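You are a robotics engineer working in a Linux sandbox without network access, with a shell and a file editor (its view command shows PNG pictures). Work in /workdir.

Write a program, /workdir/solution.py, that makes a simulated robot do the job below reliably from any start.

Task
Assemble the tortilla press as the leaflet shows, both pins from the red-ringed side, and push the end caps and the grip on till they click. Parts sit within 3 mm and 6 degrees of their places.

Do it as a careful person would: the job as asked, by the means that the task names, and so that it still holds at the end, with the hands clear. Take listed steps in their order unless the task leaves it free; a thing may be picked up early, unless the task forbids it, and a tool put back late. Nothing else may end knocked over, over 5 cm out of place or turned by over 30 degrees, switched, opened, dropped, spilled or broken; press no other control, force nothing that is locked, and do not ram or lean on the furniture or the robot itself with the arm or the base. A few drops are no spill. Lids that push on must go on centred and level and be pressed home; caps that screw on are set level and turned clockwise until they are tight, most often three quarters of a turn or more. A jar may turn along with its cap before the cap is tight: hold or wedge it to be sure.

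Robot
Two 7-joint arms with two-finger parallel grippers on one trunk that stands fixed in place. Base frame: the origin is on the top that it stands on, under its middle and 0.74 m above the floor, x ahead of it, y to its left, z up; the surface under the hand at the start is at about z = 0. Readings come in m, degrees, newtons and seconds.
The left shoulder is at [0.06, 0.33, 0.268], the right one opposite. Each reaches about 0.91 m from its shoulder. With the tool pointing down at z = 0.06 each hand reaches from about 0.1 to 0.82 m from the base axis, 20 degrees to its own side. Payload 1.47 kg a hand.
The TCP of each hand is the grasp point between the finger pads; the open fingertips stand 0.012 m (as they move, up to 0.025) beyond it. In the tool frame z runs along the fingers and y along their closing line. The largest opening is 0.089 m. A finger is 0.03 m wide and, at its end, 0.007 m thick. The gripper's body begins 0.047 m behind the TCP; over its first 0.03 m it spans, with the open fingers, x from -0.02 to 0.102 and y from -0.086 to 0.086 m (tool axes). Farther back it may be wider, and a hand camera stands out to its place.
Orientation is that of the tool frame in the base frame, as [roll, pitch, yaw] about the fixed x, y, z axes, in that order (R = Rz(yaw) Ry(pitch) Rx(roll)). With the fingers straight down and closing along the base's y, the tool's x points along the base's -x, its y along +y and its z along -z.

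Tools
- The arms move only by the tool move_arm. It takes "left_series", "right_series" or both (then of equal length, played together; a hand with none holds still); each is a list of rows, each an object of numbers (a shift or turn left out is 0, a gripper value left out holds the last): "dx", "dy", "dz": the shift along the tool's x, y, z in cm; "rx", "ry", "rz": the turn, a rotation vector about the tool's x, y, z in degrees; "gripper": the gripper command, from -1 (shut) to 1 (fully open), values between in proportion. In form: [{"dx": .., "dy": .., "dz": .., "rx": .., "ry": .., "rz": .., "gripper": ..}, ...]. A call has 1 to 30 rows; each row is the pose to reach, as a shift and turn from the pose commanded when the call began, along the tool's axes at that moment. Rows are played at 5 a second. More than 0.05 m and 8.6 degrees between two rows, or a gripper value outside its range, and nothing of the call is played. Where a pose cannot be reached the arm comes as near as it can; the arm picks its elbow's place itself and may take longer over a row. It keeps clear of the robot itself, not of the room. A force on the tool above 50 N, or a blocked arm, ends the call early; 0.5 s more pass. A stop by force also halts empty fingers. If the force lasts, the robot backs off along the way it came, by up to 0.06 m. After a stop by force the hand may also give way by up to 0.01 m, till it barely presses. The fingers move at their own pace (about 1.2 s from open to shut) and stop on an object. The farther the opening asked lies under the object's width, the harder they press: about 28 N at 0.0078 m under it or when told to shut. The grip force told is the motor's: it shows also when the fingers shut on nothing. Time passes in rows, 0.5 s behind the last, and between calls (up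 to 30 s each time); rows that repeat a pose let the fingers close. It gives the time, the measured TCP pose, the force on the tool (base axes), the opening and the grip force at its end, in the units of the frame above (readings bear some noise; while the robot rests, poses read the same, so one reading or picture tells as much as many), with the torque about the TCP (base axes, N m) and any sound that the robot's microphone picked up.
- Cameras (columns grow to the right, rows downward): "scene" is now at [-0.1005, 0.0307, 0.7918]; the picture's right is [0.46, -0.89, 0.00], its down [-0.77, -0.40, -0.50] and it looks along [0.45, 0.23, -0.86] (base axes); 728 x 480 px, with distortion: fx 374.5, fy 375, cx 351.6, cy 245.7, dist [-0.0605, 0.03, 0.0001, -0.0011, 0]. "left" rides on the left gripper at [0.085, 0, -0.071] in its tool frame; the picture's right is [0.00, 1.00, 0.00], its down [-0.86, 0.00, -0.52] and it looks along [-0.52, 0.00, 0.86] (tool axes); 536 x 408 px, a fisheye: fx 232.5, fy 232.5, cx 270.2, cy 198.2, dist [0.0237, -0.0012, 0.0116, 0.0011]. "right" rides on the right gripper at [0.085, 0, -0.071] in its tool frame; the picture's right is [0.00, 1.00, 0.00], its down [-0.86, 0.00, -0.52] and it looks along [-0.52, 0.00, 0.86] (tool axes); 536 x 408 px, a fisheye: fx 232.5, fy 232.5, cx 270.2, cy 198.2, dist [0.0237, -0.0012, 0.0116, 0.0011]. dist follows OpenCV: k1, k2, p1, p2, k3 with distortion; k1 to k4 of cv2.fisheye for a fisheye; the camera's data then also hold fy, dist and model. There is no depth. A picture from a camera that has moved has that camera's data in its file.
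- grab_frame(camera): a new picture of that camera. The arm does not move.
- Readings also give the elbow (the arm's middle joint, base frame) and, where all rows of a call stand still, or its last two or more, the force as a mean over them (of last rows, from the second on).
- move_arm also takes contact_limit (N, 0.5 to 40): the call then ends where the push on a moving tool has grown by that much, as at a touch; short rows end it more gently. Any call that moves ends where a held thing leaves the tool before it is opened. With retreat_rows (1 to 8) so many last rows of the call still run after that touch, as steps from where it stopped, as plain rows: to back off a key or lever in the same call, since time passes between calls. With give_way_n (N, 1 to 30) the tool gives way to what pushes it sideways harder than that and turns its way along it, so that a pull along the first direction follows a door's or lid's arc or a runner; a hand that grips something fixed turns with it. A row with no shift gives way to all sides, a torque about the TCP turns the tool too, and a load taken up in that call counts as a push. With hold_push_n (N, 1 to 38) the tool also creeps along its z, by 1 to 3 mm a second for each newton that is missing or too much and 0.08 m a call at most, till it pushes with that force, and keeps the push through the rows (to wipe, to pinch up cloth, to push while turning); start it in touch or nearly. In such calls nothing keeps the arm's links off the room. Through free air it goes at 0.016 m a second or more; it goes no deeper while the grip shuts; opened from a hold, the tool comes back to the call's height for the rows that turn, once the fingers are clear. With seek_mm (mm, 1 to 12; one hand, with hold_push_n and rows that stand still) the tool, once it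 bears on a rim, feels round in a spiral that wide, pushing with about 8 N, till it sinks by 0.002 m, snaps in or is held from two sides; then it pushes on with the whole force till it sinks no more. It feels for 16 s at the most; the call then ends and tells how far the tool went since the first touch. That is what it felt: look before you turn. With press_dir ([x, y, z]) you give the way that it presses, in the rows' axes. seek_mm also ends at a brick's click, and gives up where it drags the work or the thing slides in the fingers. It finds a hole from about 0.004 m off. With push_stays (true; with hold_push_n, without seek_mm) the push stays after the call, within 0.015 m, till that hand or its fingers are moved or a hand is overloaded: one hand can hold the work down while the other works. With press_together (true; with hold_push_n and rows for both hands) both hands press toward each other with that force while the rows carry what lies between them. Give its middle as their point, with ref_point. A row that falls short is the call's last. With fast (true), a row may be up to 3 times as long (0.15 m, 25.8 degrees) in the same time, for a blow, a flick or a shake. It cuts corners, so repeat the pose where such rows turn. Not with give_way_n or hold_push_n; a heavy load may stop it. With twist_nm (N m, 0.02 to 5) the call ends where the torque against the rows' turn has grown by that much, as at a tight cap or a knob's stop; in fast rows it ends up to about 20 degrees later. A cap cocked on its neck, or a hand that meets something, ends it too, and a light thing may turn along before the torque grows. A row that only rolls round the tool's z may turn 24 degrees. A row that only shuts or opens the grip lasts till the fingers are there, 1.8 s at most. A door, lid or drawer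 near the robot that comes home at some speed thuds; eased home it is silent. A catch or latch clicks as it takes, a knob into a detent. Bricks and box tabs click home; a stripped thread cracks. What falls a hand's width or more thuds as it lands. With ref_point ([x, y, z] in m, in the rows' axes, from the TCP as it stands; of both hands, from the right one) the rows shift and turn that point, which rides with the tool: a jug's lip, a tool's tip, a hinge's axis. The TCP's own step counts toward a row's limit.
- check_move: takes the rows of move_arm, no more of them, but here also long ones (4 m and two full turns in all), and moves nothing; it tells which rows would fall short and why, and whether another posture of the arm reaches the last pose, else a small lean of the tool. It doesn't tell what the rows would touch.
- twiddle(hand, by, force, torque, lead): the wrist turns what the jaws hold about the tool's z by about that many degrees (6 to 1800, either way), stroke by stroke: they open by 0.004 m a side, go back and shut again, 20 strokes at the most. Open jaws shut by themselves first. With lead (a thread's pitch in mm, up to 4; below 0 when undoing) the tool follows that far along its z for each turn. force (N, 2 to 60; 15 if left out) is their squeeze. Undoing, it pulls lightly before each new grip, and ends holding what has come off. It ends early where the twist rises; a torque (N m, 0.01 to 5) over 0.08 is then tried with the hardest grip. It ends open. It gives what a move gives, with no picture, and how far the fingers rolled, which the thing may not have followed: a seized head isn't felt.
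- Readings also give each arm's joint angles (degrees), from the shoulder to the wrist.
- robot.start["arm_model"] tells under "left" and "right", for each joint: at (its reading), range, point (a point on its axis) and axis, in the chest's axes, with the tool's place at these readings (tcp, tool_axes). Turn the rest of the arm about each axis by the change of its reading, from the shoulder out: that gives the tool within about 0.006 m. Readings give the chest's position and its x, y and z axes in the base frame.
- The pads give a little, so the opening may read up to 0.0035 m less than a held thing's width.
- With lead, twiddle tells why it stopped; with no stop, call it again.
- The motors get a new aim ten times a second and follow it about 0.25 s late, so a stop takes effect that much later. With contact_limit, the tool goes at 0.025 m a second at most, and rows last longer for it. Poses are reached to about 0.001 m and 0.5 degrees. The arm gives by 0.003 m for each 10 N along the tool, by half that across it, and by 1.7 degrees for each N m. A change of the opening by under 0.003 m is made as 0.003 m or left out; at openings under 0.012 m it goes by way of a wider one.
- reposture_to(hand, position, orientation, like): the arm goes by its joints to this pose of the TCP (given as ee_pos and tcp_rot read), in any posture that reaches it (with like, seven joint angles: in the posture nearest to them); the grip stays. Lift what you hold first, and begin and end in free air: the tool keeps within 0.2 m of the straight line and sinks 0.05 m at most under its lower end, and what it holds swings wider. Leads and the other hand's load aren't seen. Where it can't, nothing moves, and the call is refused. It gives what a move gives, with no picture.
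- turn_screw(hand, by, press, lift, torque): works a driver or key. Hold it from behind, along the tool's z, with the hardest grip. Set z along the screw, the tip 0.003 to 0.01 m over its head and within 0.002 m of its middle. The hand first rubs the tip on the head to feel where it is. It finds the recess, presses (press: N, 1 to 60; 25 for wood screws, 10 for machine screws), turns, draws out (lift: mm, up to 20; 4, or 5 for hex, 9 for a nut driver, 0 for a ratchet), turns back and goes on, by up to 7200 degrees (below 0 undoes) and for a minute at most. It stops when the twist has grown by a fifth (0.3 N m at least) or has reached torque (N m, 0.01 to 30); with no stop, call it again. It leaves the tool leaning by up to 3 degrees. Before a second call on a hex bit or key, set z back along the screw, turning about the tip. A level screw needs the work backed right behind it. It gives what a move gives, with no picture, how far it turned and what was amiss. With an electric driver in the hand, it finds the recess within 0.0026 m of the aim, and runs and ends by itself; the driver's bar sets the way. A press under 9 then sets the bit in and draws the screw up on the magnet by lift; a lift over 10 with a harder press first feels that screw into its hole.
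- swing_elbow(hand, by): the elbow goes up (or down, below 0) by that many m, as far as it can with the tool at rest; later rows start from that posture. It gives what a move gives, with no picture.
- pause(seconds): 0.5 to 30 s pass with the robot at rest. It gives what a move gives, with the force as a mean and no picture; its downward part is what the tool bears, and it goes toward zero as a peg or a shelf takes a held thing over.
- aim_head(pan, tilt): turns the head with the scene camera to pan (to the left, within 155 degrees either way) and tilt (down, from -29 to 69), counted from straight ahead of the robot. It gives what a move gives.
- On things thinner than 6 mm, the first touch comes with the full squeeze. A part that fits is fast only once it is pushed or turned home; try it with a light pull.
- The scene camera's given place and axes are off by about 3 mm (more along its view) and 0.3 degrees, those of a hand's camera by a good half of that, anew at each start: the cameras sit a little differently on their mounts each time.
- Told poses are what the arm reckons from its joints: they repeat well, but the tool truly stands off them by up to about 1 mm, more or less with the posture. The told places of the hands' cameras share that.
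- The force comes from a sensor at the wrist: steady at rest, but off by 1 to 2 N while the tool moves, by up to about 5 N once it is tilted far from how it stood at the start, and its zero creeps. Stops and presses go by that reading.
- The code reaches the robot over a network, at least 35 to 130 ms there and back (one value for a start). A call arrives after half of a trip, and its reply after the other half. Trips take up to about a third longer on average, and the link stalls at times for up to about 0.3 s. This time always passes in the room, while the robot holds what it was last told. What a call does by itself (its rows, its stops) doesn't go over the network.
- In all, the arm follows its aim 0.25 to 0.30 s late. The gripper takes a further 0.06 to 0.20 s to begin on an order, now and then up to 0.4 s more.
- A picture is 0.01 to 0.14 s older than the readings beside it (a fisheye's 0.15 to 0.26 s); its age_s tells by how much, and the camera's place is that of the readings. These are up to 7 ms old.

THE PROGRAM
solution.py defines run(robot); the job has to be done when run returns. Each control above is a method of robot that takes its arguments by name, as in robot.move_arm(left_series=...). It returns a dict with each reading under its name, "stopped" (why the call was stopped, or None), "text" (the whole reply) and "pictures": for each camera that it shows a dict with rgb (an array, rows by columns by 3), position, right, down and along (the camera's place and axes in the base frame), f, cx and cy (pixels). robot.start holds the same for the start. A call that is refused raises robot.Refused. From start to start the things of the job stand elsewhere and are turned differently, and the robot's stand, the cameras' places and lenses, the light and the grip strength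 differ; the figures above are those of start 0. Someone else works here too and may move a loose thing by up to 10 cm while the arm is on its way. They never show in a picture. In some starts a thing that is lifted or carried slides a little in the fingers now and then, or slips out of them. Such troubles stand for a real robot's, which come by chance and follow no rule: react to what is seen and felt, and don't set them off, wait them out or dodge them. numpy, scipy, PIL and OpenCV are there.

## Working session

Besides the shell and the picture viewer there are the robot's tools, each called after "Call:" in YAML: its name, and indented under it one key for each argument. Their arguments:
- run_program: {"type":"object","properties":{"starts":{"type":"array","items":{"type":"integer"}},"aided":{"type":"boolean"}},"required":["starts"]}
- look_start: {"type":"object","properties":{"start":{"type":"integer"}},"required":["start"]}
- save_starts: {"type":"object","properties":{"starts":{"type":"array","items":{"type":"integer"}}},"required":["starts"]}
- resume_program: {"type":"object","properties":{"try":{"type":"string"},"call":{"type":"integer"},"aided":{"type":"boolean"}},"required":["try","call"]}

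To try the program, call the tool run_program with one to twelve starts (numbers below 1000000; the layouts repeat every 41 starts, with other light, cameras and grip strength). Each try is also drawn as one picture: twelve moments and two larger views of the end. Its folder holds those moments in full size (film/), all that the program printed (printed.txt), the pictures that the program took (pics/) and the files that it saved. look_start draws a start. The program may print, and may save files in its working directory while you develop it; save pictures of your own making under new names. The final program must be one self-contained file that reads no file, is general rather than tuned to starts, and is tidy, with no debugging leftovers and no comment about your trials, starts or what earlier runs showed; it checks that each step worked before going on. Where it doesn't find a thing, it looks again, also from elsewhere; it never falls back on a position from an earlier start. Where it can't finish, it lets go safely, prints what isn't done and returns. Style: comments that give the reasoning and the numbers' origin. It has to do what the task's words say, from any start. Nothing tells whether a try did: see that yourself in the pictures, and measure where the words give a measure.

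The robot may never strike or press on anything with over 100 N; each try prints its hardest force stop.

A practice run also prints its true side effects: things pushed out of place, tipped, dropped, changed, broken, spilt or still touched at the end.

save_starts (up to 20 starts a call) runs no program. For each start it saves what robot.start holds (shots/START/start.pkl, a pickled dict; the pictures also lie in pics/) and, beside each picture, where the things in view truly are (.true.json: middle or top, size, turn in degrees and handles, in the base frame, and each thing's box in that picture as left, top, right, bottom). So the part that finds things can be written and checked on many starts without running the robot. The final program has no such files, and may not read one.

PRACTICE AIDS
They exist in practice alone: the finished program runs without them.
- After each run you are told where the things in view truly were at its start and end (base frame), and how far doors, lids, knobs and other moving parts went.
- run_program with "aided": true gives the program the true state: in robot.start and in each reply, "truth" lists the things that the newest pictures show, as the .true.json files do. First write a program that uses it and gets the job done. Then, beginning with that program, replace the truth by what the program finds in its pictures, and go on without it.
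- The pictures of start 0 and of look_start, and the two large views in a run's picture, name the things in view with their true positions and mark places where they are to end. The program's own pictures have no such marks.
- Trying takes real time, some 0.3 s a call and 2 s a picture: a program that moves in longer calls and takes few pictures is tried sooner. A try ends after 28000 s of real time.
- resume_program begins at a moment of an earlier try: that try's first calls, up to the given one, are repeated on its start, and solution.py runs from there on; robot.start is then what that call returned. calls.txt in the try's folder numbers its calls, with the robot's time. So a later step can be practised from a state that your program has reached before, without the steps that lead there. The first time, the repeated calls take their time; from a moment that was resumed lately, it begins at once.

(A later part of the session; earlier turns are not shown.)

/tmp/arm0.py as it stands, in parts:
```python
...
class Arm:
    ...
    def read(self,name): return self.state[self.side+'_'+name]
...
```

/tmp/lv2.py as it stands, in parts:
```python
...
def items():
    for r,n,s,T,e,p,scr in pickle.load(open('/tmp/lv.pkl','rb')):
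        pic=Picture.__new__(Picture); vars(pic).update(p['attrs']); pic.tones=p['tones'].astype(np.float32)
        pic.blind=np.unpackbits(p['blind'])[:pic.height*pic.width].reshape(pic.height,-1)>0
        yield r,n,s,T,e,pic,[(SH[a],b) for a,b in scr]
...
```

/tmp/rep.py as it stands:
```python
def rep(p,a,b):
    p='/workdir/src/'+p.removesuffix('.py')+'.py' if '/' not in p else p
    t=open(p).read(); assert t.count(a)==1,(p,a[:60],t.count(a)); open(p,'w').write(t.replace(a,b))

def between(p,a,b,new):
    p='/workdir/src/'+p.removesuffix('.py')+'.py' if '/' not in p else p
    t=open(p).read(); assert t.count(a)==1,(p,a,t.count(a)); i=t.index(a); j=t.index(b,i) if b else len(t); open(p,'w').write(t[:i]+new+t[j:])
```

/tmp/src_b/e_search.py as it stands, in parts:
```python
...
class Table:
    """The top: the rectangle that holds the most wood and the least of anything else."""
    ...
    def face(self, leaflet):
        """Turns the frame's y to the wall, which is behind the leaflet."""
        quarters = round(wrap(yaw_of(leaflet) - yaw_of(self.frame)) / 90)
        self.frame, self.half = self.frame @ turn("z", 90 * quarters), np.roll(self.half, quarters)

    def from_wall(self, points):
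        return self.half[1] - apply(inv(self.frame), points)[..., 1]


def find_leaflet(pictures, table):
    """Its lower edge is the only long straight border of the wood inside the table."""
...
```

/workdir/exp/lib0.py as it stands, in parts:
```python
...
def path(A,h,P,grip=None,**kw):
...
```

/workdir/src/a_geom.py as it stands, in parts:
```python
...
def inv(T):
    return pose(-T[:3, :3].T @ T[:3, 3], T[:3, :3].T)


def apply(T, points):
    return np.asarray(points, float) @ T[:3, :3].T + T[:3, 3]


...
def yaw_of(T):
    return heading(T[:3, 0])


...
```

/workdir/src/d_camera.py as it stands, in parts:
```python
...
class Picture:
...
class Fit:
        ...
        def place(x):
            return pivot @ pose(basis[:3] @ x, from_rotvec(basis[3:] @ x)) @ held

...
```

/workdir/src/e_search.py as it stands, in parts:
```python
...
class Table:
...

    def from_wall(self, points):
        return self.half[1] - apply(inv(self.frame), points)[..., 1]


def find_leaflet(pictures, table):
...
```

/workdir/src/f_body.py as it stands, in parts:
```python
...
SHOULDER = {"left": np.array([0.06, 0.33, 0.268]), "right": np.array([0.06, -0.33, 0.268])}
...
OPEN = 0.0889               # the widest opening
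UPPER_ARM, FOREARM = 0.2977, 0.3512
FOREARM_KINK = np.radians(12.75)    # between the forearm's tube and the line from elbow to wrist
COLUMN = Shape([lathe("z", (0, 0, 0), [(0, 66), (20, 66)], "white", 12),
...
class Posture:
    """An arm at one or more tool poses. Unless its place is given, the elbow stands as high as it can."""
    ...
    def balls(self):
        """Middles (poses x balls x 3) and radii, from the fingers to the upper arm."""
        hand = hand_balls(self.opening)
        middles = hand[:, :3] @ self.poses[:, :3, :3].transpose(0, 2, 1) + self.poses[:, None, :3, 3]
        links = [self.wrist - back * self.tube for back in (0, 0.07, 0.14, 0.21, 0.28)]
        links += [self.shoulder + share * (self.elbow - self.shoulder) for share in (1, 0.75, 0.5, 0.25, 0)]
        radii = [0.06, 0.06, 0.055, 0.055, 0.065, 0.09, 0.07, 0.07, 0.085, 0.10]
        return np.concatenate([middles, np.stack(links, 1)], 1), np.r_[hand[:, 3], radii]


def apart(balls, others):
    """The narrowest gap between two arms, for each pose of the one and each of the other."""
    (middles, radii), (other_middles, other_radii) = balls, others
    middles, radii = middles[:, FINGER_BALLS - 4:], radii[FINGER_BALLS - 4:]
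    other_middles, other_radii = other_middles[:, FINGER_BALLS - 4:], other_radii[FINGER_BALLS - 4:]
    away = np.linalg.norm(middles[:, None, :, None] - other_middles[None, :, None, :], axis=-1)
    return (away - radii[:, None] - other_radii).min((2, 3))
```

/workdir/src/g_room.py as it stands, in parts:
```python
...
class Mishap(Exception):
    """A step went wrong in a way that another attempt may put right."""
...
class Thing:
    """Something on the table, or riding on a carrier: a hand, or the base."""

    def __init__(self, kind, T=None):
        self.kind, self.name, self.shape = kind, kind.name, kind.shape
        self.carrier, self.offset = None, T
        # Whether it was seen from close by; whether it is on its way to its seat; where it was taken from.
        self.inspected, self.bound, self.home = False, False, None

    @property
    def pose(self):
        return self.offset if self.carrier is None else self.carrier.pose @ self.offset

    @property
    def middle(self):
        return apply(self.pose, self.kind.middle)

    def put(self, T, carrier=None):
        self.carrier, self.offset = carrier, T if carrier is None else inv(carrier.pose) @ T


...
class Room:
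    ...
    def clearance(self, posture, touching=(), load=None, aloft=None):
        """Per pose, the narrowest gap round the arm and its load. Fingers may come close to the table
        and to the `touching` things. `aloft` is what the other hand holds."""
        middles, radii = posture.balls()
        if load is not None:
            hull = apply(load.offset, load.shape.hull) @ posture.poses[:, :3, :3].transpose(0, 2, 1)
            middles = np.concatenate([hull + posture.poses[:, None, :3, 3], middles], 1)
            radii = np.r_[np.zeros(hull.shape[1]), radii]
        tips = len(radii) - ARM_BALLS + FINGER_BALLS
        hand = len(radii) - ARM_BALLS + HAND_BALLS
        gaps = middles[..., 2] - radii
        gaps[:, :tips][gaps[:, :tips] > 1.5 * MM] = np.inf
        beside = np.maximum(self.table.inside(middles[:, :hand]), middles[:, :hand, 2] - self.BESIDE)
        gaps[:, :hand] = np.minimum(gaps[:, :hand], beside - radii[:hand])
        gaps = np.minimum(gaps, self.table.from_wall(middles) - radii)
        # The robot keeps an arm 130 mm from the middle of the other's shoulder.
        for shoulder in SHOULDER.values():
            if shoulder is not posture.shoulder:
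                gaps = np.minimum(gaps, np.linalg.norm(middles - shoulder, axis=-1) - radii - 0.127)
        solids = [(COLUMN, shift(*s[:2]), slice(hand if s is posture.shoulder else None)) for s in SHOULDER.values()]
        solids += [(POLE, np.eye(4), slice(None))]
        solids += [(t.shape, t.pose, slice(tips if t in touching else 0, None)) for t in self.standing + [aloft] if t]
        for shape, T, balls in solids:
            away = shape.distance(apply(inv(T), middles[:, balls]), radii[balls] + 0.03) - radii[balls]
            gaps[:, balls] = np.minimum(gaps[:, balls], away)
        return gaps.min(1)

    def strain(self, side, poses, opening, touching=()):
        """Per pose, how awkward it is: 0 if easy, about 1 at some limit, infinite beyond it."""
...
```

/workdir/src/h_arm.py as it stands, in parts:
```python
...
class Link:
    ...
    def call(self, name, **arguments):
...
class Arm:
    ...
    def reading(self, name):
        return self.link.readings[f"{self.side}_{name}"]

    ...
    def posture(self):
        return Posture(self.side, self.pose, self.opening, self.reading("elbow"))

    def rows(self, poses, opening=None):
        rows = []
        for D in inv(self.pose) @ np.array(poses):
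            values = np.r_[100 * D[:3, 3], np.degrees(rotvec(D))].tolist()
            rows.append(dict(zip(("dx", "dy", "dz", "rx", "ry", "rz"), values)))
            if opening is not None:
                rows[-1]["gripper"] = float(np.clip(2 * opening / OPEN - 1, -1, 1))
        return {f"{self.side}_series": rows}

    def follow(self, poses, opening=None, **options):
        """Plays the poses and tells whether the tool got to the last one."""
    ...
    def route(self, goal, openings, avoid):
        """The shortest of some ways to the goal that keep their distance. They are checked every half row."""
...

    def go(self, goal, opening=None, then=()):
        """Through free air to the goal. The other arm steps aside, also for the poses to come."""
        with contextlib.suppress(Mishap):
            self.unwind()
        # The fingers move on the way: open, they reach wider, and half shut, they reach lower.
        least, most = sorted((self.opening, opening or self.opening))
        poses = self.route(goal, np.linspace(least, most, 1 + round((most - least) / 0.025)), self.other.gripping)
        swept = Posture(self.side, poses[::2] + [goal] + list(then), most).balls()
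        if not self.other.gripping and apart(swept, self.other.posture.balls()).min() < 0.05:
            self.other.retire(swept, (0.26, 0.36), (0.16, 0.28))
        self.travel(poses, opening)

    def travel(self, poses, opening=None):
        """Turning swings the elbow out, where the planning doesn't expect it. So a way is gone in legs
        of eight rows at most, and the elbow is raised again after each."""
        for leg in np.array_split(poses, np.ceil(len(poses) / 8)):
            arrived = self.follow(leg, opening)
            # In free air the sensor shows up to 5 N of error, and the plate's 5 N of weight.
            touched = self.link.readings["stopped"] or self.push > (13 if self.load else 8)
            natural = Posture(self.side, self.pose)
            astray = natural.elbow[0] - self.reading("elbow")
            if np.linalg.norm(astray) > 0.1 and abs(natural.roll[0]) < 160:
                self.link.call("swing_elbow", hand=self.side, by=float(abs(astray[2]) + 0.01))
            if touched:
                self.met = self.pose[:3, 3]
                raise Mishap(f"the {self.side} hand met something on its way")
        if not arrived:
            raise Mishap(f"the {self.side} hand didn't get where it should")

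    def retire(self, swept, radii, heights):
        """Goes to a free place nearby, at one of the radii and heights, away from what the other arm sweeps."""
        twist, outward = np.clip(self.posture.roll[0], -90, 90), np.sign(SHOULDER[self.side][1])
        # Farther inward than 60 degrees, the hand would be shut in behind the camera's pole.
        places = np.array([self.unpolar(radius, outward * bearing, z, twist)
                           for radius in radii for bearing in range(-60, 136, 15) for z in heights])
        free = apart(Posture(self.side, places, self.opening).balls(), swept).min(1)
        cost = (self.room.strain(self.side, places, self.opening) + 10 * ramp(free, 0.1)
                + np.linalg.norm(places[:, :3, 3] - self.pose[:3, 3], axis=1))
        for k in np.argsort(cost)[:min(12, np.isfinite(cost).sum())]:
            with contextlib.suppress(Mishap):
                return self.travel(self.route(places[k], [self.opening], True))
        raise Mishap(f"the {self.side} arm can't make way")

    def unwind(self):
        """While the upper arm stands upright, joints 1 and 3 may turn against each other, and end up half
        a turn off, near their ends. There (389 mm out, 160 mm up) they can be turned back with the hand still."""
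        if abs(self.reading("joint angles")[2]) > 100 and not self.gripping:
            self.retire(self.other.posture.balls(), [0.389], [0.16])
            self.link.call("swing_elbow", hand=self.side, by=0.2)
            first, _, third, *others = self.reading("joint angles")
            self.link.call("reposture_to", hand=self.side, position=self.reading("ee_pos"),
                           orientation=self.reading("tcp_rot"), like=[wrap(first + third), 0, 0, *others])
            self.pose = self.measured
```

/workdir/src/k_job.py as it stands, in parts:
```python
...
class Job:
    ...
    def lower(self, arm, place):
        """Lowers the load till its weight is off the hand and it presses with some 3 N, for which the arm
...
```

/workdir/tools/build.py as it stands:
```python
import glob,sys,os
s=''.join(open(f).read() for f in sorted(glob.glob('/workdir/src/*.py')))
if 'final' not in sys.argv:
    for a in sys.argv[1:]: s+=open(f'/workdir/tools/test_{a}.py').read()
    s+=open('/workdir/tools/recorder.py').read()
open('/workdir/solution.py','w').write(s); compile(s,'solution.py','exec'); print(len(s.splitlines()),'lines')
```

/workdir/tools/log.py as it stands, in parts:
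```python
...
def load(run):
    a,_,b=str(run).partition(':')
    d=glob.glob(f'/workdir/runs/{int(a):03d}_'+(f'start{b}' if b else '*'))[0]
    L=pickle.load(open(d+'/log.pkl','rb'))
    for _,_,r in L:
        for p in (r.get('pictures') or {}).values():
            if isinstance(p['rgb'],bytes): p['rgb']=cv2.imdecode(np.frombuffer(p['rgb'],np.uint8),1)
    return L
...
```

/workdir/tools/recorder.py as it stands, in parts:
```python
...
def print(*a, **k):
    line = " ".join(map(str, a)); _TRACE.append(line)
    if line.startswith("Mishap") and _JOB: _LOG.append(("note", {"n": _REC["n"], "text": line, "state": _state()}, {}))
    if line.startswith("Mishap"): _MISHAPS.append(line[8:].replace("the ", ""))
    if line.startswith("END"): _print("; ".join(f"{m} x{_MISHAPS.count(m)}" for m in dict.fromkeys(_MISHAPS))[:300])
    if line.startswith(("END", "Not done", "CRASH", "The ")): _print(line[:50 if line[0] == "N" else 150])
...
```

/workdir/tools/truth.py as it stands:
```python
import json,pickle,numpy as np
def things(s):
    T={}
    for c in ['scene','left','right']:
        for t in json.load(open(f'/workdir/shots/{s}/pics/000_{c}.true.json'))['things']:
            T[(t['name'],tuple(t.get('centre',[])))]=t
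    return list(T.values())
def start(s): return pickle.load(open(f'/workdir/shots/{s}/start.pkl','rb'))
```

```bash
cd /workdir; export OMP_NUM_THREADS=1 OPENBLAS_NUM_THREADS=1; cat > /tmp/e.py <<'E'
exec(open('/workdir/tools/rep.py').read())
rep('src/e_search.py','''    def from_wall(self, points):
        return self.half[1] - apply(inv(self.frame), points)[..., 1]
''','''    def from_wall(self, points):
        """A window's frame stands out 13 mm over the edge, which is only known to about 15 mm."""
        return self.half[1] - 0.028 - apply(inv(self.frame), points)[..., 1]
''')
rep('src/g_room.py','''        return gaps.min(1)

''','''        return np.minimum(gaps.min(1), self.elbow_room(posture))

    def elbow_room(self, posture):
        """No sensor stops the elbow, and it strays from its planned place. So it keeps 40 mm more off the wall."""
        return self.table.from_wall(posture.elbow) - ELBOW_RADIUS - 0.04

''')
rep('src/f_body.py','UPPER_ARM, FOREARM = 0.2977, 0.3512\n','UPPER_ARM, FOREARM, ELBOW_RADIUS = 0.2977, 0.3512, 0.09\n')
rep('src/f_body.py','0.065, 0.09, 0.07,','0.065, ELBOW_RADIUS, 0.07,')
between('src/h_arm.py','    def go(self, goal','    def retire(self','''    def go(self, goal, opening=None, then=()):
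        """Through free air to the goal. The other arm steps aside, also for the poses to come.
        If this one winds itself up on the way, it is unwound and sets out anew, twice at most."""
        for last in (False, False, True):
            with contextlib.suppress(Mishap):
                self.unwind()
            # The fingers move on the way: open, they reach wider, and half shut, they reach lower.
            least, most = sorted((self.opening, opening or self.opening))
            poses = self.route(goal, np.linspace(least, most, 1 + round((most - least) / 0.025)), self.other.gripping)
            swept = Posture(self.side, poses[::2] + [goal] + list(then), most).balls()
            if not self.other.gripping and apart(swept, self.other.posture.balls()).min() < 0.05:
                self.other.retire(swept, (0.26, 0.36), (0.16, 0.28))
            if self.travel(poses, opening, halt_if_wound=not (last or self.wound)):
                return

    def travel(self, poses, opening=None, halt_if_wound=False):
        """Turning swings the elbow out by up to 0.13 m, where the planning doesn't expect it. So a way is gone
        in legs of eight rows at most, or two near the wall, and the elbow is raised again after each."""
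        rows = 2 if self.room.elbow_room(Posture(self.side, poses)).min() < 0.15 else 8
        legs = np.array_split(poses, np.ceil(len(poses) / rows))
        for leg in legs:
            had = self.elbow_room
            arrived = self.follow(leg, opening)
            # In free air the sensor shows up to 5 N of error, and the plate's 5 N of weight.
            touched = self.link.readings["stopped"] or self.push > (13 if self.load else 8)
            natural = Posture(self.side, self.pose)
            astray = natural.elbow[0] - self.reading("elbow")
            if np.linalg.norm(astray) > (0.03 if self.elbow_room < 0.04 else 0.1) and abs(natural.roll[0]) < 160:
                self.link.call("swing_elbow", hand=self.side, by=float(abs(astray[2]) + 0.01))
            if touched:
                self.met = self.pose[:3, 3]
                raise Mishap(f"the {self.side} hand met something on its way")
            if self.elbow_room < min(had, 0):
                self.room.missed[self.side].append(poses[-1])
                raise Mishap(f"the {self.side} elbow came too near the wall")
            if halt_if_wound and self.wound and leg is not legs[-1]:
                return False
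        if not arrived:
            raise Mishap(f"the {self.side} hand didn't get where it should")
        return True

''')
rep('src/h_arm.py','''    def rows(self, poses, opening=None):''','''    @property
    def elbow_room(self):
        return self.room.elbow_room(self.posture)[0]

    @property
    def wound(self):
        """Whether the arm should be unwound, which only an empty one can be."""
        return abs(self.reading("joint angles")[2]) > 100 and not self.gripping

    def rows(self, poses, opening=None):''')
rep('src/h_arm.py','''        if abs(self.reading("joint angles")[2]) > 100 and not self.gripping:
            self.retire''','''        if self.wound:
            self.retire''')
E
python3 /tmp/e.py; cat tools/rep.py; sed -n '/def go(/,/def retire/p' src/h_arm.py | head -20; grep -n "travel\|unwind\|from_wall" src/*.py tools/recorder.py tools/offline.py; python3 tools/build.py
python3 - <<'E'
import pickle,glob,json,numpy as np
out=[]
for s in range(41):
    f=glob.glob(f'/workdir/shots/{s}/**/*scene*.true.json',recursive=True)
    if not f: out.append((s,None)); continue
    d=json.load(open(f[0])); L=[t for t in (d if isinstance(d,list) else d.get('things',[])) if 'leaflet' in str(t.get('name'))]
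    out.append((s,[(k,v) for k,v in L[0].items() if 'turn' in k] if L else '?'))
print(out)
E
```

```text
def rep(p,a,b):
    p='/workdir/src/'+p.removesuffix('.py')+'.py' if '/' not in p else p
    t=open(p).read(); assert t.count(a)==1,(p,a[:60],t.count(a)); open(p,'w').write(t.replace(a,b))

def between(p,a,b,new):
    p='/workdir/src/'+p.removesuffix('.py')+'.py' if '/' not in p else p
    t=open(p).read(); assert t.count(a)==1,(p,a,t.count(a)); i=t.index(a); j=t.index(b,i) if b else len(t); open(p,'w').write(t[:i]+new+t[j:])
    def go(self, goal, opening=None, then=()):
        """Through free air to the goal. The other arm steps aside, also for the poses to come.
        If this one winds itself up on the way, it is unwound and sets out anew, twice at most."""
        for last in (False, False, True):
            with contextlib.suppress(Mishap):
                self.unwind()
            # The fingers move on the way: open, they reach wider, and half shut, they reach lower.
            least, most = sorted((self.opening, opening or self.opening))
            poses = self.route(goal, np.linspace(least, most, 1 + round((most - least) / 0.025)), self.other.gripping)
            swept = Posture(self.side, poses[::2] + [goal] + list(then), most).balls()
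            if not self.other.gripping and apart(swept, self.other.posture.balls()).min() < 0.05:
                self.other.retire(swept, (0.26, 0.36), (0.16, 0.28))
            if self.travel(poses, opening, halt_if_wound=not (last or self.wound)):
                return

    def travel(self, poses, opening=None, halt_if_wound=False):
        """Turning swings the elbow out by up to 0.13 m, where the planning doesn't expect it. So a way is gone
        in legs of eight rows at most, or two near the wall, and the elbow is raised again after each."""
        rows = 2 if self.room.elbow_room(Posture(self.side, poses)).min() < 0.15 else 8
        legs = np.array_split(poses, np.ceil(len(poses) / rows))
src/e_search.py:97:    def from_wall(self, points):
src/g_room.py:182:        gaps = np.minimum(gaps, self.table.from_wall(middles) - radii)
src/g_room.py:197:        return self.table.from_wall(posture.elbow) - ELBOW_RADIUS - 0.04
src/h_arm.py:206:                self.unwind()
src/h_arm.py:213:            if self.travel(poses, opening, halt_if_wound=not (last or self.wound)):
src/h_arm.py:216:    def travel(self, poses, opening=None, halt_if_wound=False):
src/h_arm.py:253:                return self.travel(self.route(places[k], [self.opening], True))
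src/h_arm.py:256:    def unwind(self):
tools/recorder.py:81:_unwind = Arm.unwind
tools/recorder.py:82:def _unwind2(self):
tools/recorder.py:83:    j = self.reading("joint angles"); _unwind(self)
tools/recorder.py:84:    if abs(j[2]) > 100 and not self.gripping: print(f"   #{_REC['n']} unwind", self.side, j, self.reading("joint angles"))
tools/recorder.py:85:Arm.unwind = _unwind2
2377 lines
[(0, []), (1, []), (2, []), (3, []), (4, []), (5, []), (6, []), (7, []), (8, []), (9, []), (10, []), (11, []), (12, []), (13, []), (14, []), (15, []), (16, []), (17, []), (18, []), (19, []), (20, []), (21, []), (22, []), (23, []), (24, []), (25, []), (26, []), (27, []), (28, []), (29, []), (30, []), (31, []), (32, []), (33, []), (34, []), (35, []), (36, []), (37, []), (38, []), (39, []), (40, [])]
```

```bash
cd /workdir; export OMP_NUM_THREADS=1 OPENBLAS_NUM_THREADS=1; cat tools/offline.py | head -40; cat > /tmp/c.py <<'E'
import sys,glob,pickle; sys.path.insert(0,'/workdir/tools')
for f in sorted(glob.glob('/workdir/src/*.py')): exec(open(f).read())
for s in range(41):
    st=pickle.load(open(f'/workdir/shots/{s}/start.pkl','rb'))
    pics=[Picture(p) for p in st['pictures'].values()]
    t=Table(pics); L=find_leaflet(pics,t).pose; t.face(L)
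    print(s,'%.0f %.2f'%(yaw_of(t.frame),min(t.from_wall(x) for x in SHOULDER.values())),end=' | ',flush=True)
E
python3 /tmp/c.py
```

```text
"""Room from the truth of a saved start."""
import sys,time; sys.path.insert(0,'/workdir/tools')
from dev import *
import truth
ns=loadsrc(); globals().update({k:v for k,v in ns.items() if k!='__name__'})
np.set_printoptions(precision=3,suppress=True,linewidth=200)
def tool(S,side): return pose(S[side+'_ee_pos'],Rotation.from_euler('xyz',S[side+'_tcp_rot'],degrees=True).as_matrix())
def pics(S):
    out=[]
    for c,d in S['pictures'].items():
        p=Picture(d)
        for side in('left','right'):
            T=tool(S,side); m,r=Posture(side,T,S[side+'_opening'],S[side+'_elbow']).balls()
            if side==c:
                p.cover([apply(T,x) for x in hand_outline(S[side+'_opening'])]); p.cover_balls(m[0,-6:],r[-6:])
            else: p.cover_balls(m[0],r)
            p.cover([apply(shift(*SHOULDER[side][:2]),s.corners) for s in COLUMN.solids])
        p.cover([s.corners for s in POLE.solids])
        out.append(p)
    return out
import os
def true_room(s,rng=None):
    S=truth.start(s); room=Room(); tt=truth.things(s)
    f=f'/tmp/table{s}.pkl'
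    if not os.path.exists(f):
        t=Table(pics(S)); pickle.dump((t.frame,t.half),open(f,'wb'))
    room.table=Table.__new__(Table); room.table.frame,room.table.half=pickle.load(open(f,'rb'))
    get=lambda n:[t for t in tt if t['name']==n]
    P=lambda t,z=0,dy=0:flat(*t['centre'][:2],t['yaw']+dy,z)
    flip=lambda:180*int(rng.integers(2)) if rng is not None else 0
    room.leaflet.put(P(get('leaflet')[0])); room.table.face(room.leaflet.pose)
    room.base.put(P(get('tortilla press base')[0]))
    li,pl,le,gr,p1,p2,c1,c2=room.parts
    li.put(P(get('press liner')[0])@shift(-.0165,0,0)); pl.put(P(get('pressing plate')[0])@shift(0,.02,0))
    le.put(P(get('press lever')[0],.008,flip())@shift(0,.113,0)); gr.put(P(get('lever grip')[0],.011,90+flip())@shift(.0375,0,0))
    r=get('pin rest')[0]; room.rest.put(P(r)@shift(.028,0,0))
    for p,t in zip((p1,p2),get('press pin')): p.put(flat(*t['centre'][:2],r['yaw'],.0195)@shift(.0215,0,0))
    for p,t in zip((c1,c2),get('end cap')): p.put(P(t,.01,flip())@shift(.009,0,0))
    return room
0 -90 0.71 | 1 -45 0.29 | 2 -90 0.71 | 3 -90 0.61 | 4 -90 0.60 | 5 -90 0.71 | 6 0 0.04 | 7 -90 0.60 | 8 -90 0.71 | 9 -90 0.60 | 10 -90 0.60 | 11 -90 0.61 | 12 -90 0.65 | 13 -90 0.60 | 14 -90 0.71 | 15 -90 0.71 | 16 -90 0.71 | 17 -45 0.14 | 18 -90 0.61 | 19 -90 0.60 | 20 -90 0.56 | 21 -46 0.29 | 22 -90 0.71 | 23 -90 0.60 | 24 -90 0.60 | 25 -45 0.29 | 26 -90 0.61 | 27 -135 0.29 | 28 -45 0.27 | 29 -90 0.70 | 30 -45 0.23 | 31 -90 0.70 | 32 -90 0.71 | 33 -90 0.60 | 34 -90 0.71 | 35 -90 0.71 | 36 -90 0.70 | 37 -90 0.70 | 38 -90 0.60 | 39 -90 0.60 | 40 -90 0.70 | 
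```

Call:
run_program:
  starts: [103,124,140,144,148,150,151,153,129]
  aided: true

```text
start 103: the program ran to its end; ended at 620 s after 401 calls; force stops 0; side effects: none; picture: runs/033_start103/film.png
truly, at the start (base frame, m): tortilla press base middle [0.373, -0.151, 0.036], turned -43.0 degrees; press liner middle [0.529, -0.263, 0.011], turned -135.0 degrees; pressing plate middle [0.249, 0.041, 0.013], turned 47.0 degrees; press lever middle [0.169, 0.19, 0.008], turned -50.0 degrees; press pin middle [0.682, -0.343, 0.02], turned 42.0 degrees; press pin middle [0.725, -0.303, 0.02], turned -137.0 degrees; lever grip middle [0.032, 0.156, 0.011], turned -15.0 degrees; end cap middle [0.384, -0.387, 0.01], turned -76.0 degrees; end cap middle [0.528, -0.485, 0.01], turned -32.0 degrees; leaflet middle [0.64, -0.007, 0.133], turned -49.0 degrees; pin rest middle [0.699, -0.318, 0.011], turned -47.0 degrees
truly, at the end (base frame, m): tortilla press base middle [0.374, -0.149, 0.036], turned -43.0 degrees; press liner middle [0.386, -0.16, 0.035], turned -43.0 degrees; pressing plate middle [0.361, -0.164, 0.041], turned -44.0 degrees; press lever middle [0.375, -0.148, 0.062], turned -44.0 degrees; press pin middle [0.296, -0.234, 0.038], turned 47.0 degrees; press pin middle [0.454, -0.067, 0.061], turned -133.0 degrees; lever grip middle [0.307, -0.219, 0.062], turned -44.0 degrees; end cap middle [0.272, -0.211, 0.038], turned -133.0 degrees; end cap middle [0.43, -0.044, 0.061], turned -134.0 degrees; leaflet middle [0.64, -0.007, 0.133], turned -49.0 degrees
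truly, parts that move: stove front left knob turns from 180 (shut) to 0 (open) degrees: 180 at the start, 180 to 180 on the way, 180 at the end
lever slipped out of fingers x1
END calls=401 t=619.5 cpu=44

start 124: the program ran to its end; ended at 483 s after 330 calls; force stops 0; side effects: none; picture: runs/033_start124/film.png
truly, at the start (base frame, m): tortilla press base middle [0.396, -0.132, 0.036], turned -43.0 degrees; press liner middle [0.529, -0.263, 0.011], turned -135.0 degrees; pressing plate middle [0.168, -0.044, 0.013], turned -42.0 degrees; press lever middle [0.146, 0.127, 0.008], turned -50.0 degrees; press pin middle [0.632, -0.352, 0.02], turned 30.0 degrees; press pin middle [0.683, -0.323, 0.02], turned -150.0 degrees; lever grip middle [0.053, 0.19, 0.011], turned -27.0 degrees; end cap middle [0.414, -0.424, 0.01], turned -79.0 degrees; end cap middle [0.615, -0.477, 0.01], turned -32.0 degrees; leaflet middle [0.573, 0.087, 0.133], turned -42.0 degrees; pin rest middle [0.654, -0.332, 0.011], turned -60.0 degrees
truly, at the end (base frame, m): tortilla press base middle [0.399, -0.129, 0.036], turned -43.0 degrees; press liner middle [0.41, -0.14, 0.035], turned -43.0 degrees; pressing plate middle [0.385, -0.144, 0.041], turned -43.0 degrees; press lever middle [0.4, -0.129, 0.062], turned -43.0 degrees; press pin middle [0.321, -0.214, 0.038], turned 47.0 degrees; press pin middle [0.479, -0.047, 0.061], turned -133.0 degrees; lever grip middle [0.332, -0.2, 0.062], turned -43.0 degrees; end cap middle [0.296, -0.191, 0.038], turned -133.0 degrees; end cap middle [0.454, -0.024, 0.061], turned -134.0 degrees; leaflet middle [0.573, 0.087, 0.133], turned -42.0 degrees; pin rest middle [0.653, -0.332, 0.011], turned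 -61.0 degrees

END calls=330 t=482.7 cpu=37

start 140: the program ran to its end; ended at 657 s after 442 calls; force stops 0; side effects: none; picture: runs/033_start140/film.png
truly, at the start (base frame, m): tortilla press base middle [0.354, -0.136, 0.036], turned -43.0 degrees; press liner middle [0.479, -0.301, 0.011], turned -124.0 degrees; pressing plate middle [0.207, 0.014, 0.013], turned 138.0 degrees; press lever middle [0.153, 0.142, 0.008], turned -40.0 degrees; press pin middle [0.683, -0.379, 0.02], turned 27.0 degrees; press pin middle [0.735, -0.352, 0.02], turned -153.0 degrees; lever grip middle [0.039, 0.141, 0.011], turned -31.0 degrees; end cap middle [0.529, -0.456, 0.01], turned -27.0 degrees; end cap middle [0.599, -0.494, 0.01], turned -41.0 degrees; leaflet middle [0.602, 0.034, 0.133], turned -48.0 degrees; pin rest middle [0.706, -0.359, 0.011], turned -63.0 degrees
truly, at the end (base frame, m): tortilla press base middle [0.355, -0.135, 0.036], turned -43.0 degrees; press liner middle [0.367, -0.146, 0.035], turned -43.0 degrees; pressing plate middle [0.342, -0.15, 0.041], turned -43.0 degrees; press lever middle [0.356, -0.134, 0.062], turned -43.0 degrees; press pin middle [0.435, -0.052, 0.061], turned 47.0 degrees; press pin middle [0.278, -0.22, 0.038], turned -133.0 degrees; lever grip middle [0.289, -0.207, 0.062], turned -43.0 degrees; end cap middle [0.253, -0.197, 0.038], turned -133.0 degrees; end cap middle [0.41, -0.029, 0.061], turned -133.0 degrees; leaflet middle [0.602, 0.034, 0.133], turned -48.0 degrees; pin rest middle [0.706, -0.359, 0.011], turned -63.0 degrees
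truly, parts that move: stove front left knob turns from 180 (shut) to 0 (open) degrees: 180 at the start, 180 to 180 on the way, 180 at the end
lever slipped out of fingers x1
END calls=442 t=657.0 cpu=55

start 144: the program ran to its end; ended at 654 s after 422 calls; force stops 0; side effects: none; picture: runs/033_start144/film.png
truly, at the start (base frame, m): tortilla press base middle [0.373, -0.151, 0.036], turned -43.0 degrees; press liner middle [0.529, -0.263, 0.011], turned -135.0 degrees; pressing plate middle [0.249, 0.041, 0.013], turned 47.0 degrees; press lever middle [0.169, 0.19, 0.008], turned -50.0 degrees; press pin middle [0.682, -0.343, 0.02], turned 42.0 degrees; press pin middle [0.725, -0.303, 0.02], turned -137.0 degrees; lever grip middle [0.032, 0.156, 0.011], turned -15.0 degrees; end cap middle [0.384, -0.387, 0.01], turned -76.0 degrees; end cap middle [0.528, -0.485, 0.01], turned -32.0 degrees; leaflet middle [0.64, -0.007, 0.133], turned -49.0 degrees; pin rest middle [0.699, -0.318, 0.011], turned -47.0 degrees
truly, at the end (base frame, m): tortilla press base middle [0.375, -0.148, 0.036], turned -44.0 degrees; press liner middle [0.386, -0.158, 0.035], turned -44.0 degrees; pressing plate middle [0.361, -0.162, 0.041], turned -44.0 degrees; press lever middle [0.376, -0.147, 0.062], turned -44.0 degrees; press pin middle [0.455, -0.065, 0.062], turned 46.0 degrees; press pin middle [0.297, -0.232, 0.038], turned -134.0 degrees; lever grip middle [0.308, -0.218, 0.062], turned -44.0 degrees; end cap middle [0.431, -0.042, 0.062], turned -134.0 degrees; end cap middle [0.272, -0.208, 0.038], turned 46.0 degrees; leaflet middle [0.64, -0.007, 0.133], turned -49.0 degrees; pin rest middle [0.699, -0.318, 0.011], turned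 -48.0 degrees
liner slipped out of fingers x1; left elbow came too near wall x1
END calls=422 t=654.0 cpu=51

start 148: the program ran to its end; ended at 649 s after 419 calls; force stops 0; side effects: none; picture: runs/033_start148/film.png
truly, at the start (base frame, m): tortilla press base middle [0.389, -0.116, 0.036], turned -43.0 degrees; press liner middle [0.488, -0.306, 0.011], turned -132.0 degrees; pressing plate middle [0.212, 0.037, 0.013], turned -47.0 degrees; press lever middle [0.178, 0.186, 0.008], turned -46.0 degrees; press pin middle [0.692, -0.332, 0.02], turned 69.0 degrees; press pin middle [0.713, -0.277, 0.02], turned -111.0 degrees; lever grip middle [0.077, 0.162, 0.011], turned -47.0 degrees; end cap middle [0.529, -0.464, 0.01], turned -9.0 degrees; end cap middle [0.592, -0.435, 0.01], turned -61.0 degrees; leaflet middle [0.613, 0.058, 0.133], turned -46.0 degrees
truly, at the end (base frame, m): tortilla press base middle [0.376, -0.05, 0.036], turned -45.0 degrees; press liner middle [0.386, -0.061, 0.035], turned -44.0 degrees; pressing plate middle [0.362, -0.064, 0.041], turned -45.0 degrees; press lever middle [0.376, -0.049, 0.062], turned -45.0 degrees; press pin middle [0.458, 0.031, 0.061], turned 45.0 degrees; press pin middle [0.296, -0.133, 0.038], turned -135.0 degrees; lever grip middle [0.307, -0.119, 0.062], turned -45.0 degrees; end cap middle [0.272, -0.109, 0.038], turned -135.0 degrees; end cap middle [0.434, 0.054, 0.061], turned 46.0 degrees; leaflet middle [0.613, 0.058, 0.133], turned -46.0 degrees; pin rest middle [0.696, -0.303, 0.011], turned -20.0 degrees
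base wasn't where it had been x1; left arm has no free way x7
END calls=419 t=648.4 cpu=85

start 150: the program ran to its end; ended at 472 s after 297 calls; force stops 0; side effects: none; picture: runs/033_start150/film.png
truly, at the start (base frame, m): tortilla press base middle [0.368, 0.123, 0.036], turned -133.0 degrees; press liner middle [0.236, -0.027, 0.011], turned 132.0 degrees; pressing plate middle [0.503, 0.293, 0.013], turned -134.0 degrees; press lever middle [0.554, 0.459, 0.008], turned -137.0 degrees; press pin middle [0.101, -0.163, 0.02], turned -45.0 degrees; press pin middle [0.143, -0.204, 0.02], turned 136.0 degrees; lever grip middle [0.696, 0.447, 0.011], turned -165.0 degrees; end cap middle [0.166, -0.123, 0.01], turned -138.0 degrees; end cap middle [0.123, -0.085, 0.01], turned -112.0 degrees; leaflet middle [0.581, -0.034, 0.133], turned -131.0 degrees
truly, at the end (base frame, m): tortilla press base middle [0.369, 0.122, 0.036], turned -133.0 degrees; press liner middle [0.358, 0.11, 0.035], turned -133.0 degrees; pressing plate middle [0.355, 0.136, 0.041], turned -132.0 degrees; press lever middle [0.371, 0.12, 0.062], turned -133.0 degrees; press pin middle [0.285, 0.199, 0.038], turned -43.0 degrees; press pin middle [0.453, 0.042, 0.061], turned 137.0 degrees; lever grip middle [0.298, 0.188, 0.062], turned -133.0 degrees; end cap middle [0.476, 0.067, 0.061], turned -43.0 degrees; end cap middle [0.308, 0.224, 0.038], turned -43.0 degrees; leaflet middle [0.581, -0.034, 0.133], turned -131.0 degrees; pin rest middle [0.127, -0.179, 0.011], turned -134.0 degrees
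truly, parts that move: stove front left knob turns from 180 (shut) to 0 (open) degrees: 180 at the start, 180 to 180 on the way, 180 at the end
cap doesn't sit in fingers as it should x2
END calls=297 t=472.1 cpu=66

start 151: the program ran to its end; ended at 482 s after 333 calls; force stops 0; side effects: none; picture: runs/033_start151/film.png
truly, at the start (base frame, m): tortilla press base middle [0.358, -0.15, 0.036], turned -39.0 degrees; press liner middle [0.521, -0.275, 0.011], turned -136.0 degrees; pressing plate middle [0.211, -0.002, 0.013], turned -45.0 degrees; press lever middle [0.147, 0.167, 0.008], turned -50.0 degrees; press pin middle [0.64, -0.355, 0.02], turned 14.0 degrees; press pin middle [0.697, -0.341, 0.02], turned -166.0 degrees; lever grip middle [0.04, 0.187, 0.011], turned -79.0 degrees; end cap middle [0.464, -0.44, 0.01], turned -16.0 degrees; end cap middle [0.535, -0.49, 0.01], turned -36.0 degrees; leaflet middle [0.585, 0.044, 0.133], turned -43.0 degrees
truly, at the end (base frame, m): tortilla press base middle [0.36, -0.148, 0.036], turned -39.0 degrees; press liner middle [0.372, -0.159, 0.035], turned -39.0 degrees; pressing plate middle [0.347, -0.163, 0.041], turned -39.0 degrees; press lever middle [0.361, -0.146, 0.062], turned -39.0 degrees; press pin middle [0.434, -0.059, 0.062], turned 50.0 degrees; press pin middle [0.289, -0.238, 0.038], turned -129.0 degrees; lever grip middle [0.299, -0.223, 0.062], turned -39.0 degrees; end cap middle [0.407, -0.038, 0.062], turned -126.0 degrees; end cap middle [0.262, -0.217, 0.038], turned -129.0 degrees; leaflet middle [0.585, 0.044, 0.133], turned -43.0 degrees; pin rest middle [0.667, -0.342, 0.011], turned -76.0 degrees
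truly, parts that move: stove front left knob turns from 180 (shut) to 0 (open) degrees: 180 at the start, 180 to 180 on the way, 180 at the end

END calls=333 t=481.6 cpu=36

start 153: the program ran to its end; ended at 542 s after 371 calls; force stops 0; side effects: none; picture: runs/033_start153/film.png
truly, at the start (base frame, m): tortilla press base middle [0.372, -0.207, 0.036], turned -44.0 degrees; press liner middle [0.508, -0.353, 0.011], turned -129.0 degrees; pressing plate middle [0.201, -0.076, 0.013], turned -47.0 degrees; press lever middle [0.123, 0.023, 0.008], turned -43.0 degrees; press pin middle [0.744, -0.375, 0.02], turned 81.0 degrees; press pin middle [0.753, -0.317, 0.02], turned -99.0 degrees; lever grip middle [0.109, 0.176, 0.011], turned -46.0 degrees; end cap middle [0.46, -0.534, 0.01], turned -50.0 degrees; end cap middle [0.503, -0.586, 0.01], turned -14.0 degrees; leaflet middle [0.491, 0.05, 0.133], turned -51.0 degrees
truly, at the end (base frame, m): tortilla press base middle [0.374, -0.204, 0.036], turned -44.0 degrees; press liner middle [0.386, -0.214, 0.035], turned -44.0 degrees; pressing plate middle [0.361, -0.219, 0.041], turned -44.0 degrees; press lever middle [0.376, -0.203, 0.062], turned -44.0 degrees; press pin middle [0.296, -0.287, 0.038], turned 46.0 degrees; press pin middle [0.456, -0.122, 0.061], turned -134.0 degrees; lever grip middle [0.307, -0.274, 0.062], turned -44.0 degrees; end cap middle [0.271, -0.264, 0.038], turned -134.0 degrees; end cap middle [0.431, -0.099, 0.061], turned -134.0 degrees; leaflet middle [0.491, 0.05, 0.133], turned -51.0 degrees
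truly, parts that move: stove front left knob turns from 180 (shut) to 0 (open) degrees: 180 at the start, 180 to 180 on the way, 180 at the end
liner slipped out of fingers x1
END calls=371 t=542.1 cpu=56

start 129: the program ran to its end; ended at 479 s after 299 calls; force stops 0; side effects: none; picture: runs/033_start129/film.png
truly, at the start (base frame, m): tortilla press base middle [0.276, -0.256, 0.036], turned -89.0 degrees; press liner middle [0.263, -0.457, 0.011], turned 175.0 degrees; pressing plate middle [0.208, -0.042, 0.013], turned 180.0 degrees; press lever middle [0.302, 0.101, 0.008], turned -93.0 degrees; press pin middle [0.318, -0.599, 0.02], turned -5.0 degrees; press pin middle [0.377, -0.604, 0.02], turned 175.0 degrees; lever grip middle [0.396, 0.185, 0.011], turned -64.0 degrees; end cap middle [0.235, -0.576, 0.01], turned -85.0 degrees; end cap middle [0.088, -0.576, 0.01], turned -122.0 degrees; stove front left knob middle [0.086, -0.985, 0.117], turned to 180.0 degrees (shut 180.0, open 0.0); leaflet middle [0.553, -0.217, 0.133], turned -96.0 degrees; pin rest middle [0.348, -0.595, 0.011], turned -95.0 degrees
truly, at the end (base frame, m): tortilla press base middle [0.314, -0.097, 0.036], turned -88.0 degrees; press liner middle [0.314, -0.114, 0.035], turned -88.0 degrees; pressing plate middle [0.294, -0.098, 0.041], turned -88.0 degrees; press lever middle [0.316, -0.097, 0.062], turned -88.0 degrees; press pin middle [0.429, -0.096, 0.062], turned -1.0 degrees; press pin middle [0.199, -0.102, 0.038], turned -178.0 degrees; lever grip middle [0.217, -0.1, 0.062], turned -88.0 degrees; end cap middle [0.429, -0.062, 0.062], turned -26.0 degrees; end cap middle [0.198, -0.069, 0.038], turned -179.0 degrees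; leaflet middle [0.553, -0.217, 0.133], turned -96.0 degrees; pin rest middle [0.348, -0.595, 0.011], turned -95.0 degrees
truly, parts that move: stove front left knob turns from 180 (shut) to 0 (open) degrees: 180 at the start, 180 to 180 on the way, 180 at the end

END calls=299 t=479.3 cpu=44
```

```bash
cd /workdir; export OMP_NUM_THREADS=1 OPENBLAS_NUM_THREADS=1; python3 tools/score.py 33; python3 tools/wall.py 33; grep -n "Mishap" -B4 -A1 runs/033_start148/trace.txt | cut -c1-200 | head -70; echo; grep -n "too near" -B12 -A8 runs/033_start144/trace.txt | cut -c1-200
```

```text
033_103 liner(-0.2 0.1 0|0) plate(0.7 0.2 0|-1) lever(0.0 -0.6 0|-1) grip(-1.3 0.1 0|-1) pin -0 pin 2 cap 0 cap 2 
033_124 liner(-1.0 -0.5 0|0) plate(-0.0 -0.5 0|0) lever(0.7 -1.3 0|0) grip(-0.6 -0.6 0|0) pin -0 pin 2 cap -1 cap 1 
033_129 liner(0.5 -0.6 0|0) plate(0.3 -0.0 0|0) lever(0.1 -0.0 0|0) grip(-0.4 -0.0 0|0) pin 2 pin -0 cap 2 cap 0 
033_140 liner(-0.2 0.1 0|0) plate(0.7 0.2 0|0) lever(0.0 -0.6 0|0) grip(0.8 -0.7 0|0) pin 1 pin 1 cap 0 cap 0 
033_144 liner(-1.6 0.4 0|0) plate(-0.3 0.2 0|0) lever(0.0 -0.6 0|0) grip(0.4 0.1 0|0) pin -1 pin 1 cap -1 cap 0 
033_148 liner(-1.7 -0.7 0|1) plate(-0.0 0.2 0|0) lever(-0.7 -1.3 0|0) grip(-0.0 -0.6 0|0) pin -0 pin 1 cap 1 cap -0 
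033_150 liner(-0.2 0.1 0|0) plate(-0.7 0.2 0|1) lever(0.1 0.8 0|0) grip(0.2 0.1 0|0) pin -0 pin 0 cap -0 cap -0 
033_151 liner(-0.3 -1.0 0|0) plate(-0.7 0.2 0|0) lever(-0.5 0.2 0|0) grip(-0.2 0.3 0|0) pin 0 pin 0 cap -0 cap -0 
033_153 liner(-0.9 1.1 0|0) plate(1.1 0.2 0|0) lever(0.7 0.1 0|0) grip(0.4 0.1 0|0) pin 1 pin 1 cap 0 cap 1 
033:103 yaw  -45 shoulder 0.32 leaflet 0.147 | hand 0.033 #191 arm 0.058 #346 elbow 0.058 (nat 0.166 j3 19) nat-min 0.128 | j3>60: 0 >100: 0 max 58 
033:124 yaw  -45 shoulder 0.32 leaflet 0.131 | hand 0.036 #104 arm 0.077 #22 elbow 0.157 (nat 0.102 j3 27) nat-min 0.102 | j3>60: 0 >100: 0 max 56 
033:129 yaw  -90 shoulder 0.63 leaflet 0.145 | hand 0.105 #67 arm 0.197 #67 elbow 0.376 (nat 0.414 j3 21) nat-min 0.411 | j3>60: 8 >100: 4 max 112 
033:140 yaw  -45 shoulder 0.31 leaflet 0.141 | hand 0.045 #12 arm 0.076 #12 elbow 0.134 (nat 0.092 j3 7) nat-min 0.090 | j3>60: 7 >100: 5 max 162 
033:144 yaw  -45 shoulder 0.32 leaflet 0.148 | hand 0.037 #254 arm 0.055 #357 elbow 0.055 (nat 0.104 j3 27) nat-min 0.104 | j3>60: 3 >100: 0 max 71 
033:148 yaw  -45 shoulder 0.32 leaflet 0.123 | hand 0.034 #123 arm 0.076 #14 elbow 0.091 (nat 0.214 j3 109) nat-min 0.204 | j3>60: 6 >100: 4 max 109 
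033:150 yaw -134 shoulder 0.32 leaflet 0.149 | hand 0.034 #190 arm 0.116 #208 elbow 0.200 (nat 0.223 j3 16) nat-min 0.099 | j3>60: 5 >100: 5 max 140 
033:151 yaw  -45 shoulder 0.31 leaflet 0.145 | hand 0.047 #24 arm 0.091 #259 elbow 0.091 (nat 0.080 j3 9) nat-min 0.080 | j3>60: 4 >100: 0 max 66 
033:153 yaw  -45 shoulder 0.26 leaflet 0.159 | hand 0.062 #333 arm 0.104 #212 elbow 0.106 (nat 0.091 j3 6) nat-min 0.091 | j3>60: 1 >100: 0 max 63 
16-   swing {'hand': 'left', 'by': 0.02302587665209404} [-31.1, -64.7, 9.4, 159.3, 5.3, 87.3, -56.7]
17-   swing {'hand': 'left', 'by': 0.022315909428068874} [-7.0, -54.2, 10.7, 149.0, 2.4, 88.7, -59.4]
18-   swing {'hand': 'left', 'by': 0.02201798706290136} [15.5, -45.6, 13.2, 138.7, -0.6, 91.6, -63.0]
19-   #73 search base(373.1 -52.4 0.0 | 0.0 0.0 -44.7)
20:Mishap: the base wasn't where it had been
21-#73 t=94.4 recover 
--
191-   #304 track grip held True 0.99/0.99/1.00 n=70 d=(-0.1 -0.0 -0.1 | 0.0 -0.0 -0.1)
192-   #304 track base True 0.80/0.80/0.80 n=156 d=(-0.2 0.1 0.1 | 0.0 0.0 -0.1)
193-   #304 track lever False 0.40/0.40/0.36 n=58 d=(0.0 0.0 0.0 | 0.0 0.0 0.0)
194-   #305 t=451.3 r lim=5 F=[0.5, 0.0, 0.2] w=0.0227 
195:Mishap: the left arm has no free way
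196-#305 t=451.3 recover 
--
202-   #310 track grip held True 0.99/0.99/1.00 n=70 d=(-0.0 0.0 0.0 | 0.0 -0.0 -0.0)
203-   #310 track base True 0.80/0.80/0.80 n=159 d=(-0.3 -0.4 0.1 | 0.0 0.0 0.0)
204-   #310 track lever True 0.45/0.45/0.44 n=58 d=(0.5 -0.1 0.0 | 0.0 0.0 -0.3)
205-   #311 t=463.3 r lim=5 F=[0.5, 0.2, 0.2] w=0.0227 
206:Mishap: the left arm has no free way
207-#311 t=463.3 recover 
--
220-   #331 track grip held True 0.99/0.99/1.00 n=70 d=(-0.1 -0.0 -0.3 | -0.0 0.3 -0.0)
221-   #331 track base True 0.79/0.79/0.80 n=157 d=(0.1 0.1 -0.0 | 0.0 0.0 0.1)
222-   #331 track lever True 0.47/0.46/0.46 n=58 d=(0.2 0.0 0.0 | 0.0 0.0 -0.1)
223-   #332 t=498.0 r lim=5 F=[0.2, 0.1, 0.6] w=0.0227 
224:Mishap: the left arm has no free way
225-#332 t=498.0 recover 
--
231-   #337 track grip held True 1.00/1.00/1.00 n=70 d=(-0.1 -0.0 -0.2 | -0.0 0.2 -0.0)
232-   #337 track base True 0.81/0.81/0.81 n=160 d=(-0.0 -0.1 -0.0 | 0.0 0.0 -0.0)
233-   #337 track lever True 0.46/0.46/0.48 n=58 d=(0.6 0.1 0.0 | 0.0 0.0 -0.3)
234-   #338 t=508.4 r lim=5 F=[0.5, -0.1, 0.7] w=0.0227 
235:Mishap: the left arm has no free way
236-#338 t=508.4 recover 
--
249-   #358 track grip held True 0.99/0.99/0.99 n=70 d=(-0.1 -0.0 -0.1 | 0.0 0.0 -0.1)
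250-   #358 track base True 0.80/0.80/0.80 n=157 d=(-0.1 -0.2 0.0 | 0.0 0.0 0.0)
251-   #358 track lever True 0.46/0.45/0.46 n=58 d=(0.5 -0.0 0.0 | 0.0 0.0 -0.3)
252-   #359 t=543.9 r lim=5 F=[0.7, 0.4, 0.5] w=0.0227 
253:Mishap: the left arm has no free way
254-#359 t=543.9 recover 
--
260-   #364 track grip held True 0.99/0.99/0.99 n=70 d=(-0.0 0.0 -0.0 | -0.0 0.0 -0.0)
261-   #364 track base True 0.81/0.81/0.82 n=156 d=(0.0 -0.0 0.0 | 0.0 0.0 0.0)
262-   #364 track lever True 0.42/0.44/0.45 n=58 d=(0.7 0.1 0.0 | 0.0 0.0 -0.4)
263-   #365 t=555.1 r lim=5 F=[0.4, -0.1, 0.1] w=0.0227 
264:Mishap: the left arm has no free way
265-#365 t=555.1 recover 
--
278-   #385 track grip held True 0.99/0.99/0.99 n=70 d=(0.0 0.1 0.0 | -0.0 -0.1 0.1)
279-   #385 track base True 0.81/0.81/0.81 n=157 d=(-0.2 0.5 -0.0 | 0.0 0.0 0.1)
280-   #385 track lever True 0.43/0.43/0.36 n=56 d=(0.5 0.1 0.0 | 0.0 0.0 -0.3)
281-   #386 t=591.2 r lim=5 F=[0.2, 0.0, 0.4] w=0.0227 
282:Mishap: the left arm has no free way
283-#386 t=591.2 recover 

205-   seated cap True (0.2 0.1 0.0 | 0.0 0.0 0.0)
206-#314 t=498.0 click_cap pin cap
207-   #317 track base True 0.62/0.62/0.61 n=156 d=(-0.6 0.3 -0.1 | 0.0 0.0 -0.0)
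208-   #317 track pin True 0.86/0.86/0.86 n=44 d=(0.2 -0.1 0.0 | 0.0 0.0 -0.0)
209-   #317 track cap True 0.96/0.96/0.96 n=30 d=(-0.1 -0.0 0.0 | 0.0 0.0 0.0)
210-   #318 t=505.7 r lim=4 F=[0.1, 0.6, 0.4] w=0.0883 
211-   #319 t=511.3 r lim=None F=[-0.9, 0.2, 3.0] w=0.0813 heard=snap
212-#323 t=515.9 pick grip left lean 12 at (42.3 192.2 11.0 | 0.0 0.0 74.1)
213-   swing {'hand': 'left', 'by': 0.03021120559676637} [-93.7, -33.3, -15.2, 120.7, 0.2, 93.6, -103.2]
214-   #352 track grip True 1.00/1.00/1.00 n=87 d=(0.8 -0.1 0.0 | 0.0 0.0 0.5)
215-   #353 t=551.7 l lim=6 F=[0.0, -0.5, 0.0] w=0.0356 
216-#356 t=555.4 lay left
217:Mishap: the left elbow came too near the wall
218-#357 t=556.5 recover 
219-#357 t=556.5 recover 
220-#357 t=556.5 lay left
221-   #360 track grip held True 1.00/1.00/1.00 n=73 d=(-0.0 -0.0 0.4 | 0.0 0.0 -0.0)
222-   #361 t=562.1 l lim=4 F=[-0.4, 0.0, 0.9] w=0.0227 TOUCH
223-   lowered to 0.0
224-#363 t=564.8 pick grip left lean 12 at (42.6 193.0 11.0 | 0.0 0.0 74.6)
225-   #365 track grip True 1.00/1.00/1.00 n=86 d=(0.1 -0.7 0.0 | 0.0 0.0 0.0)
```

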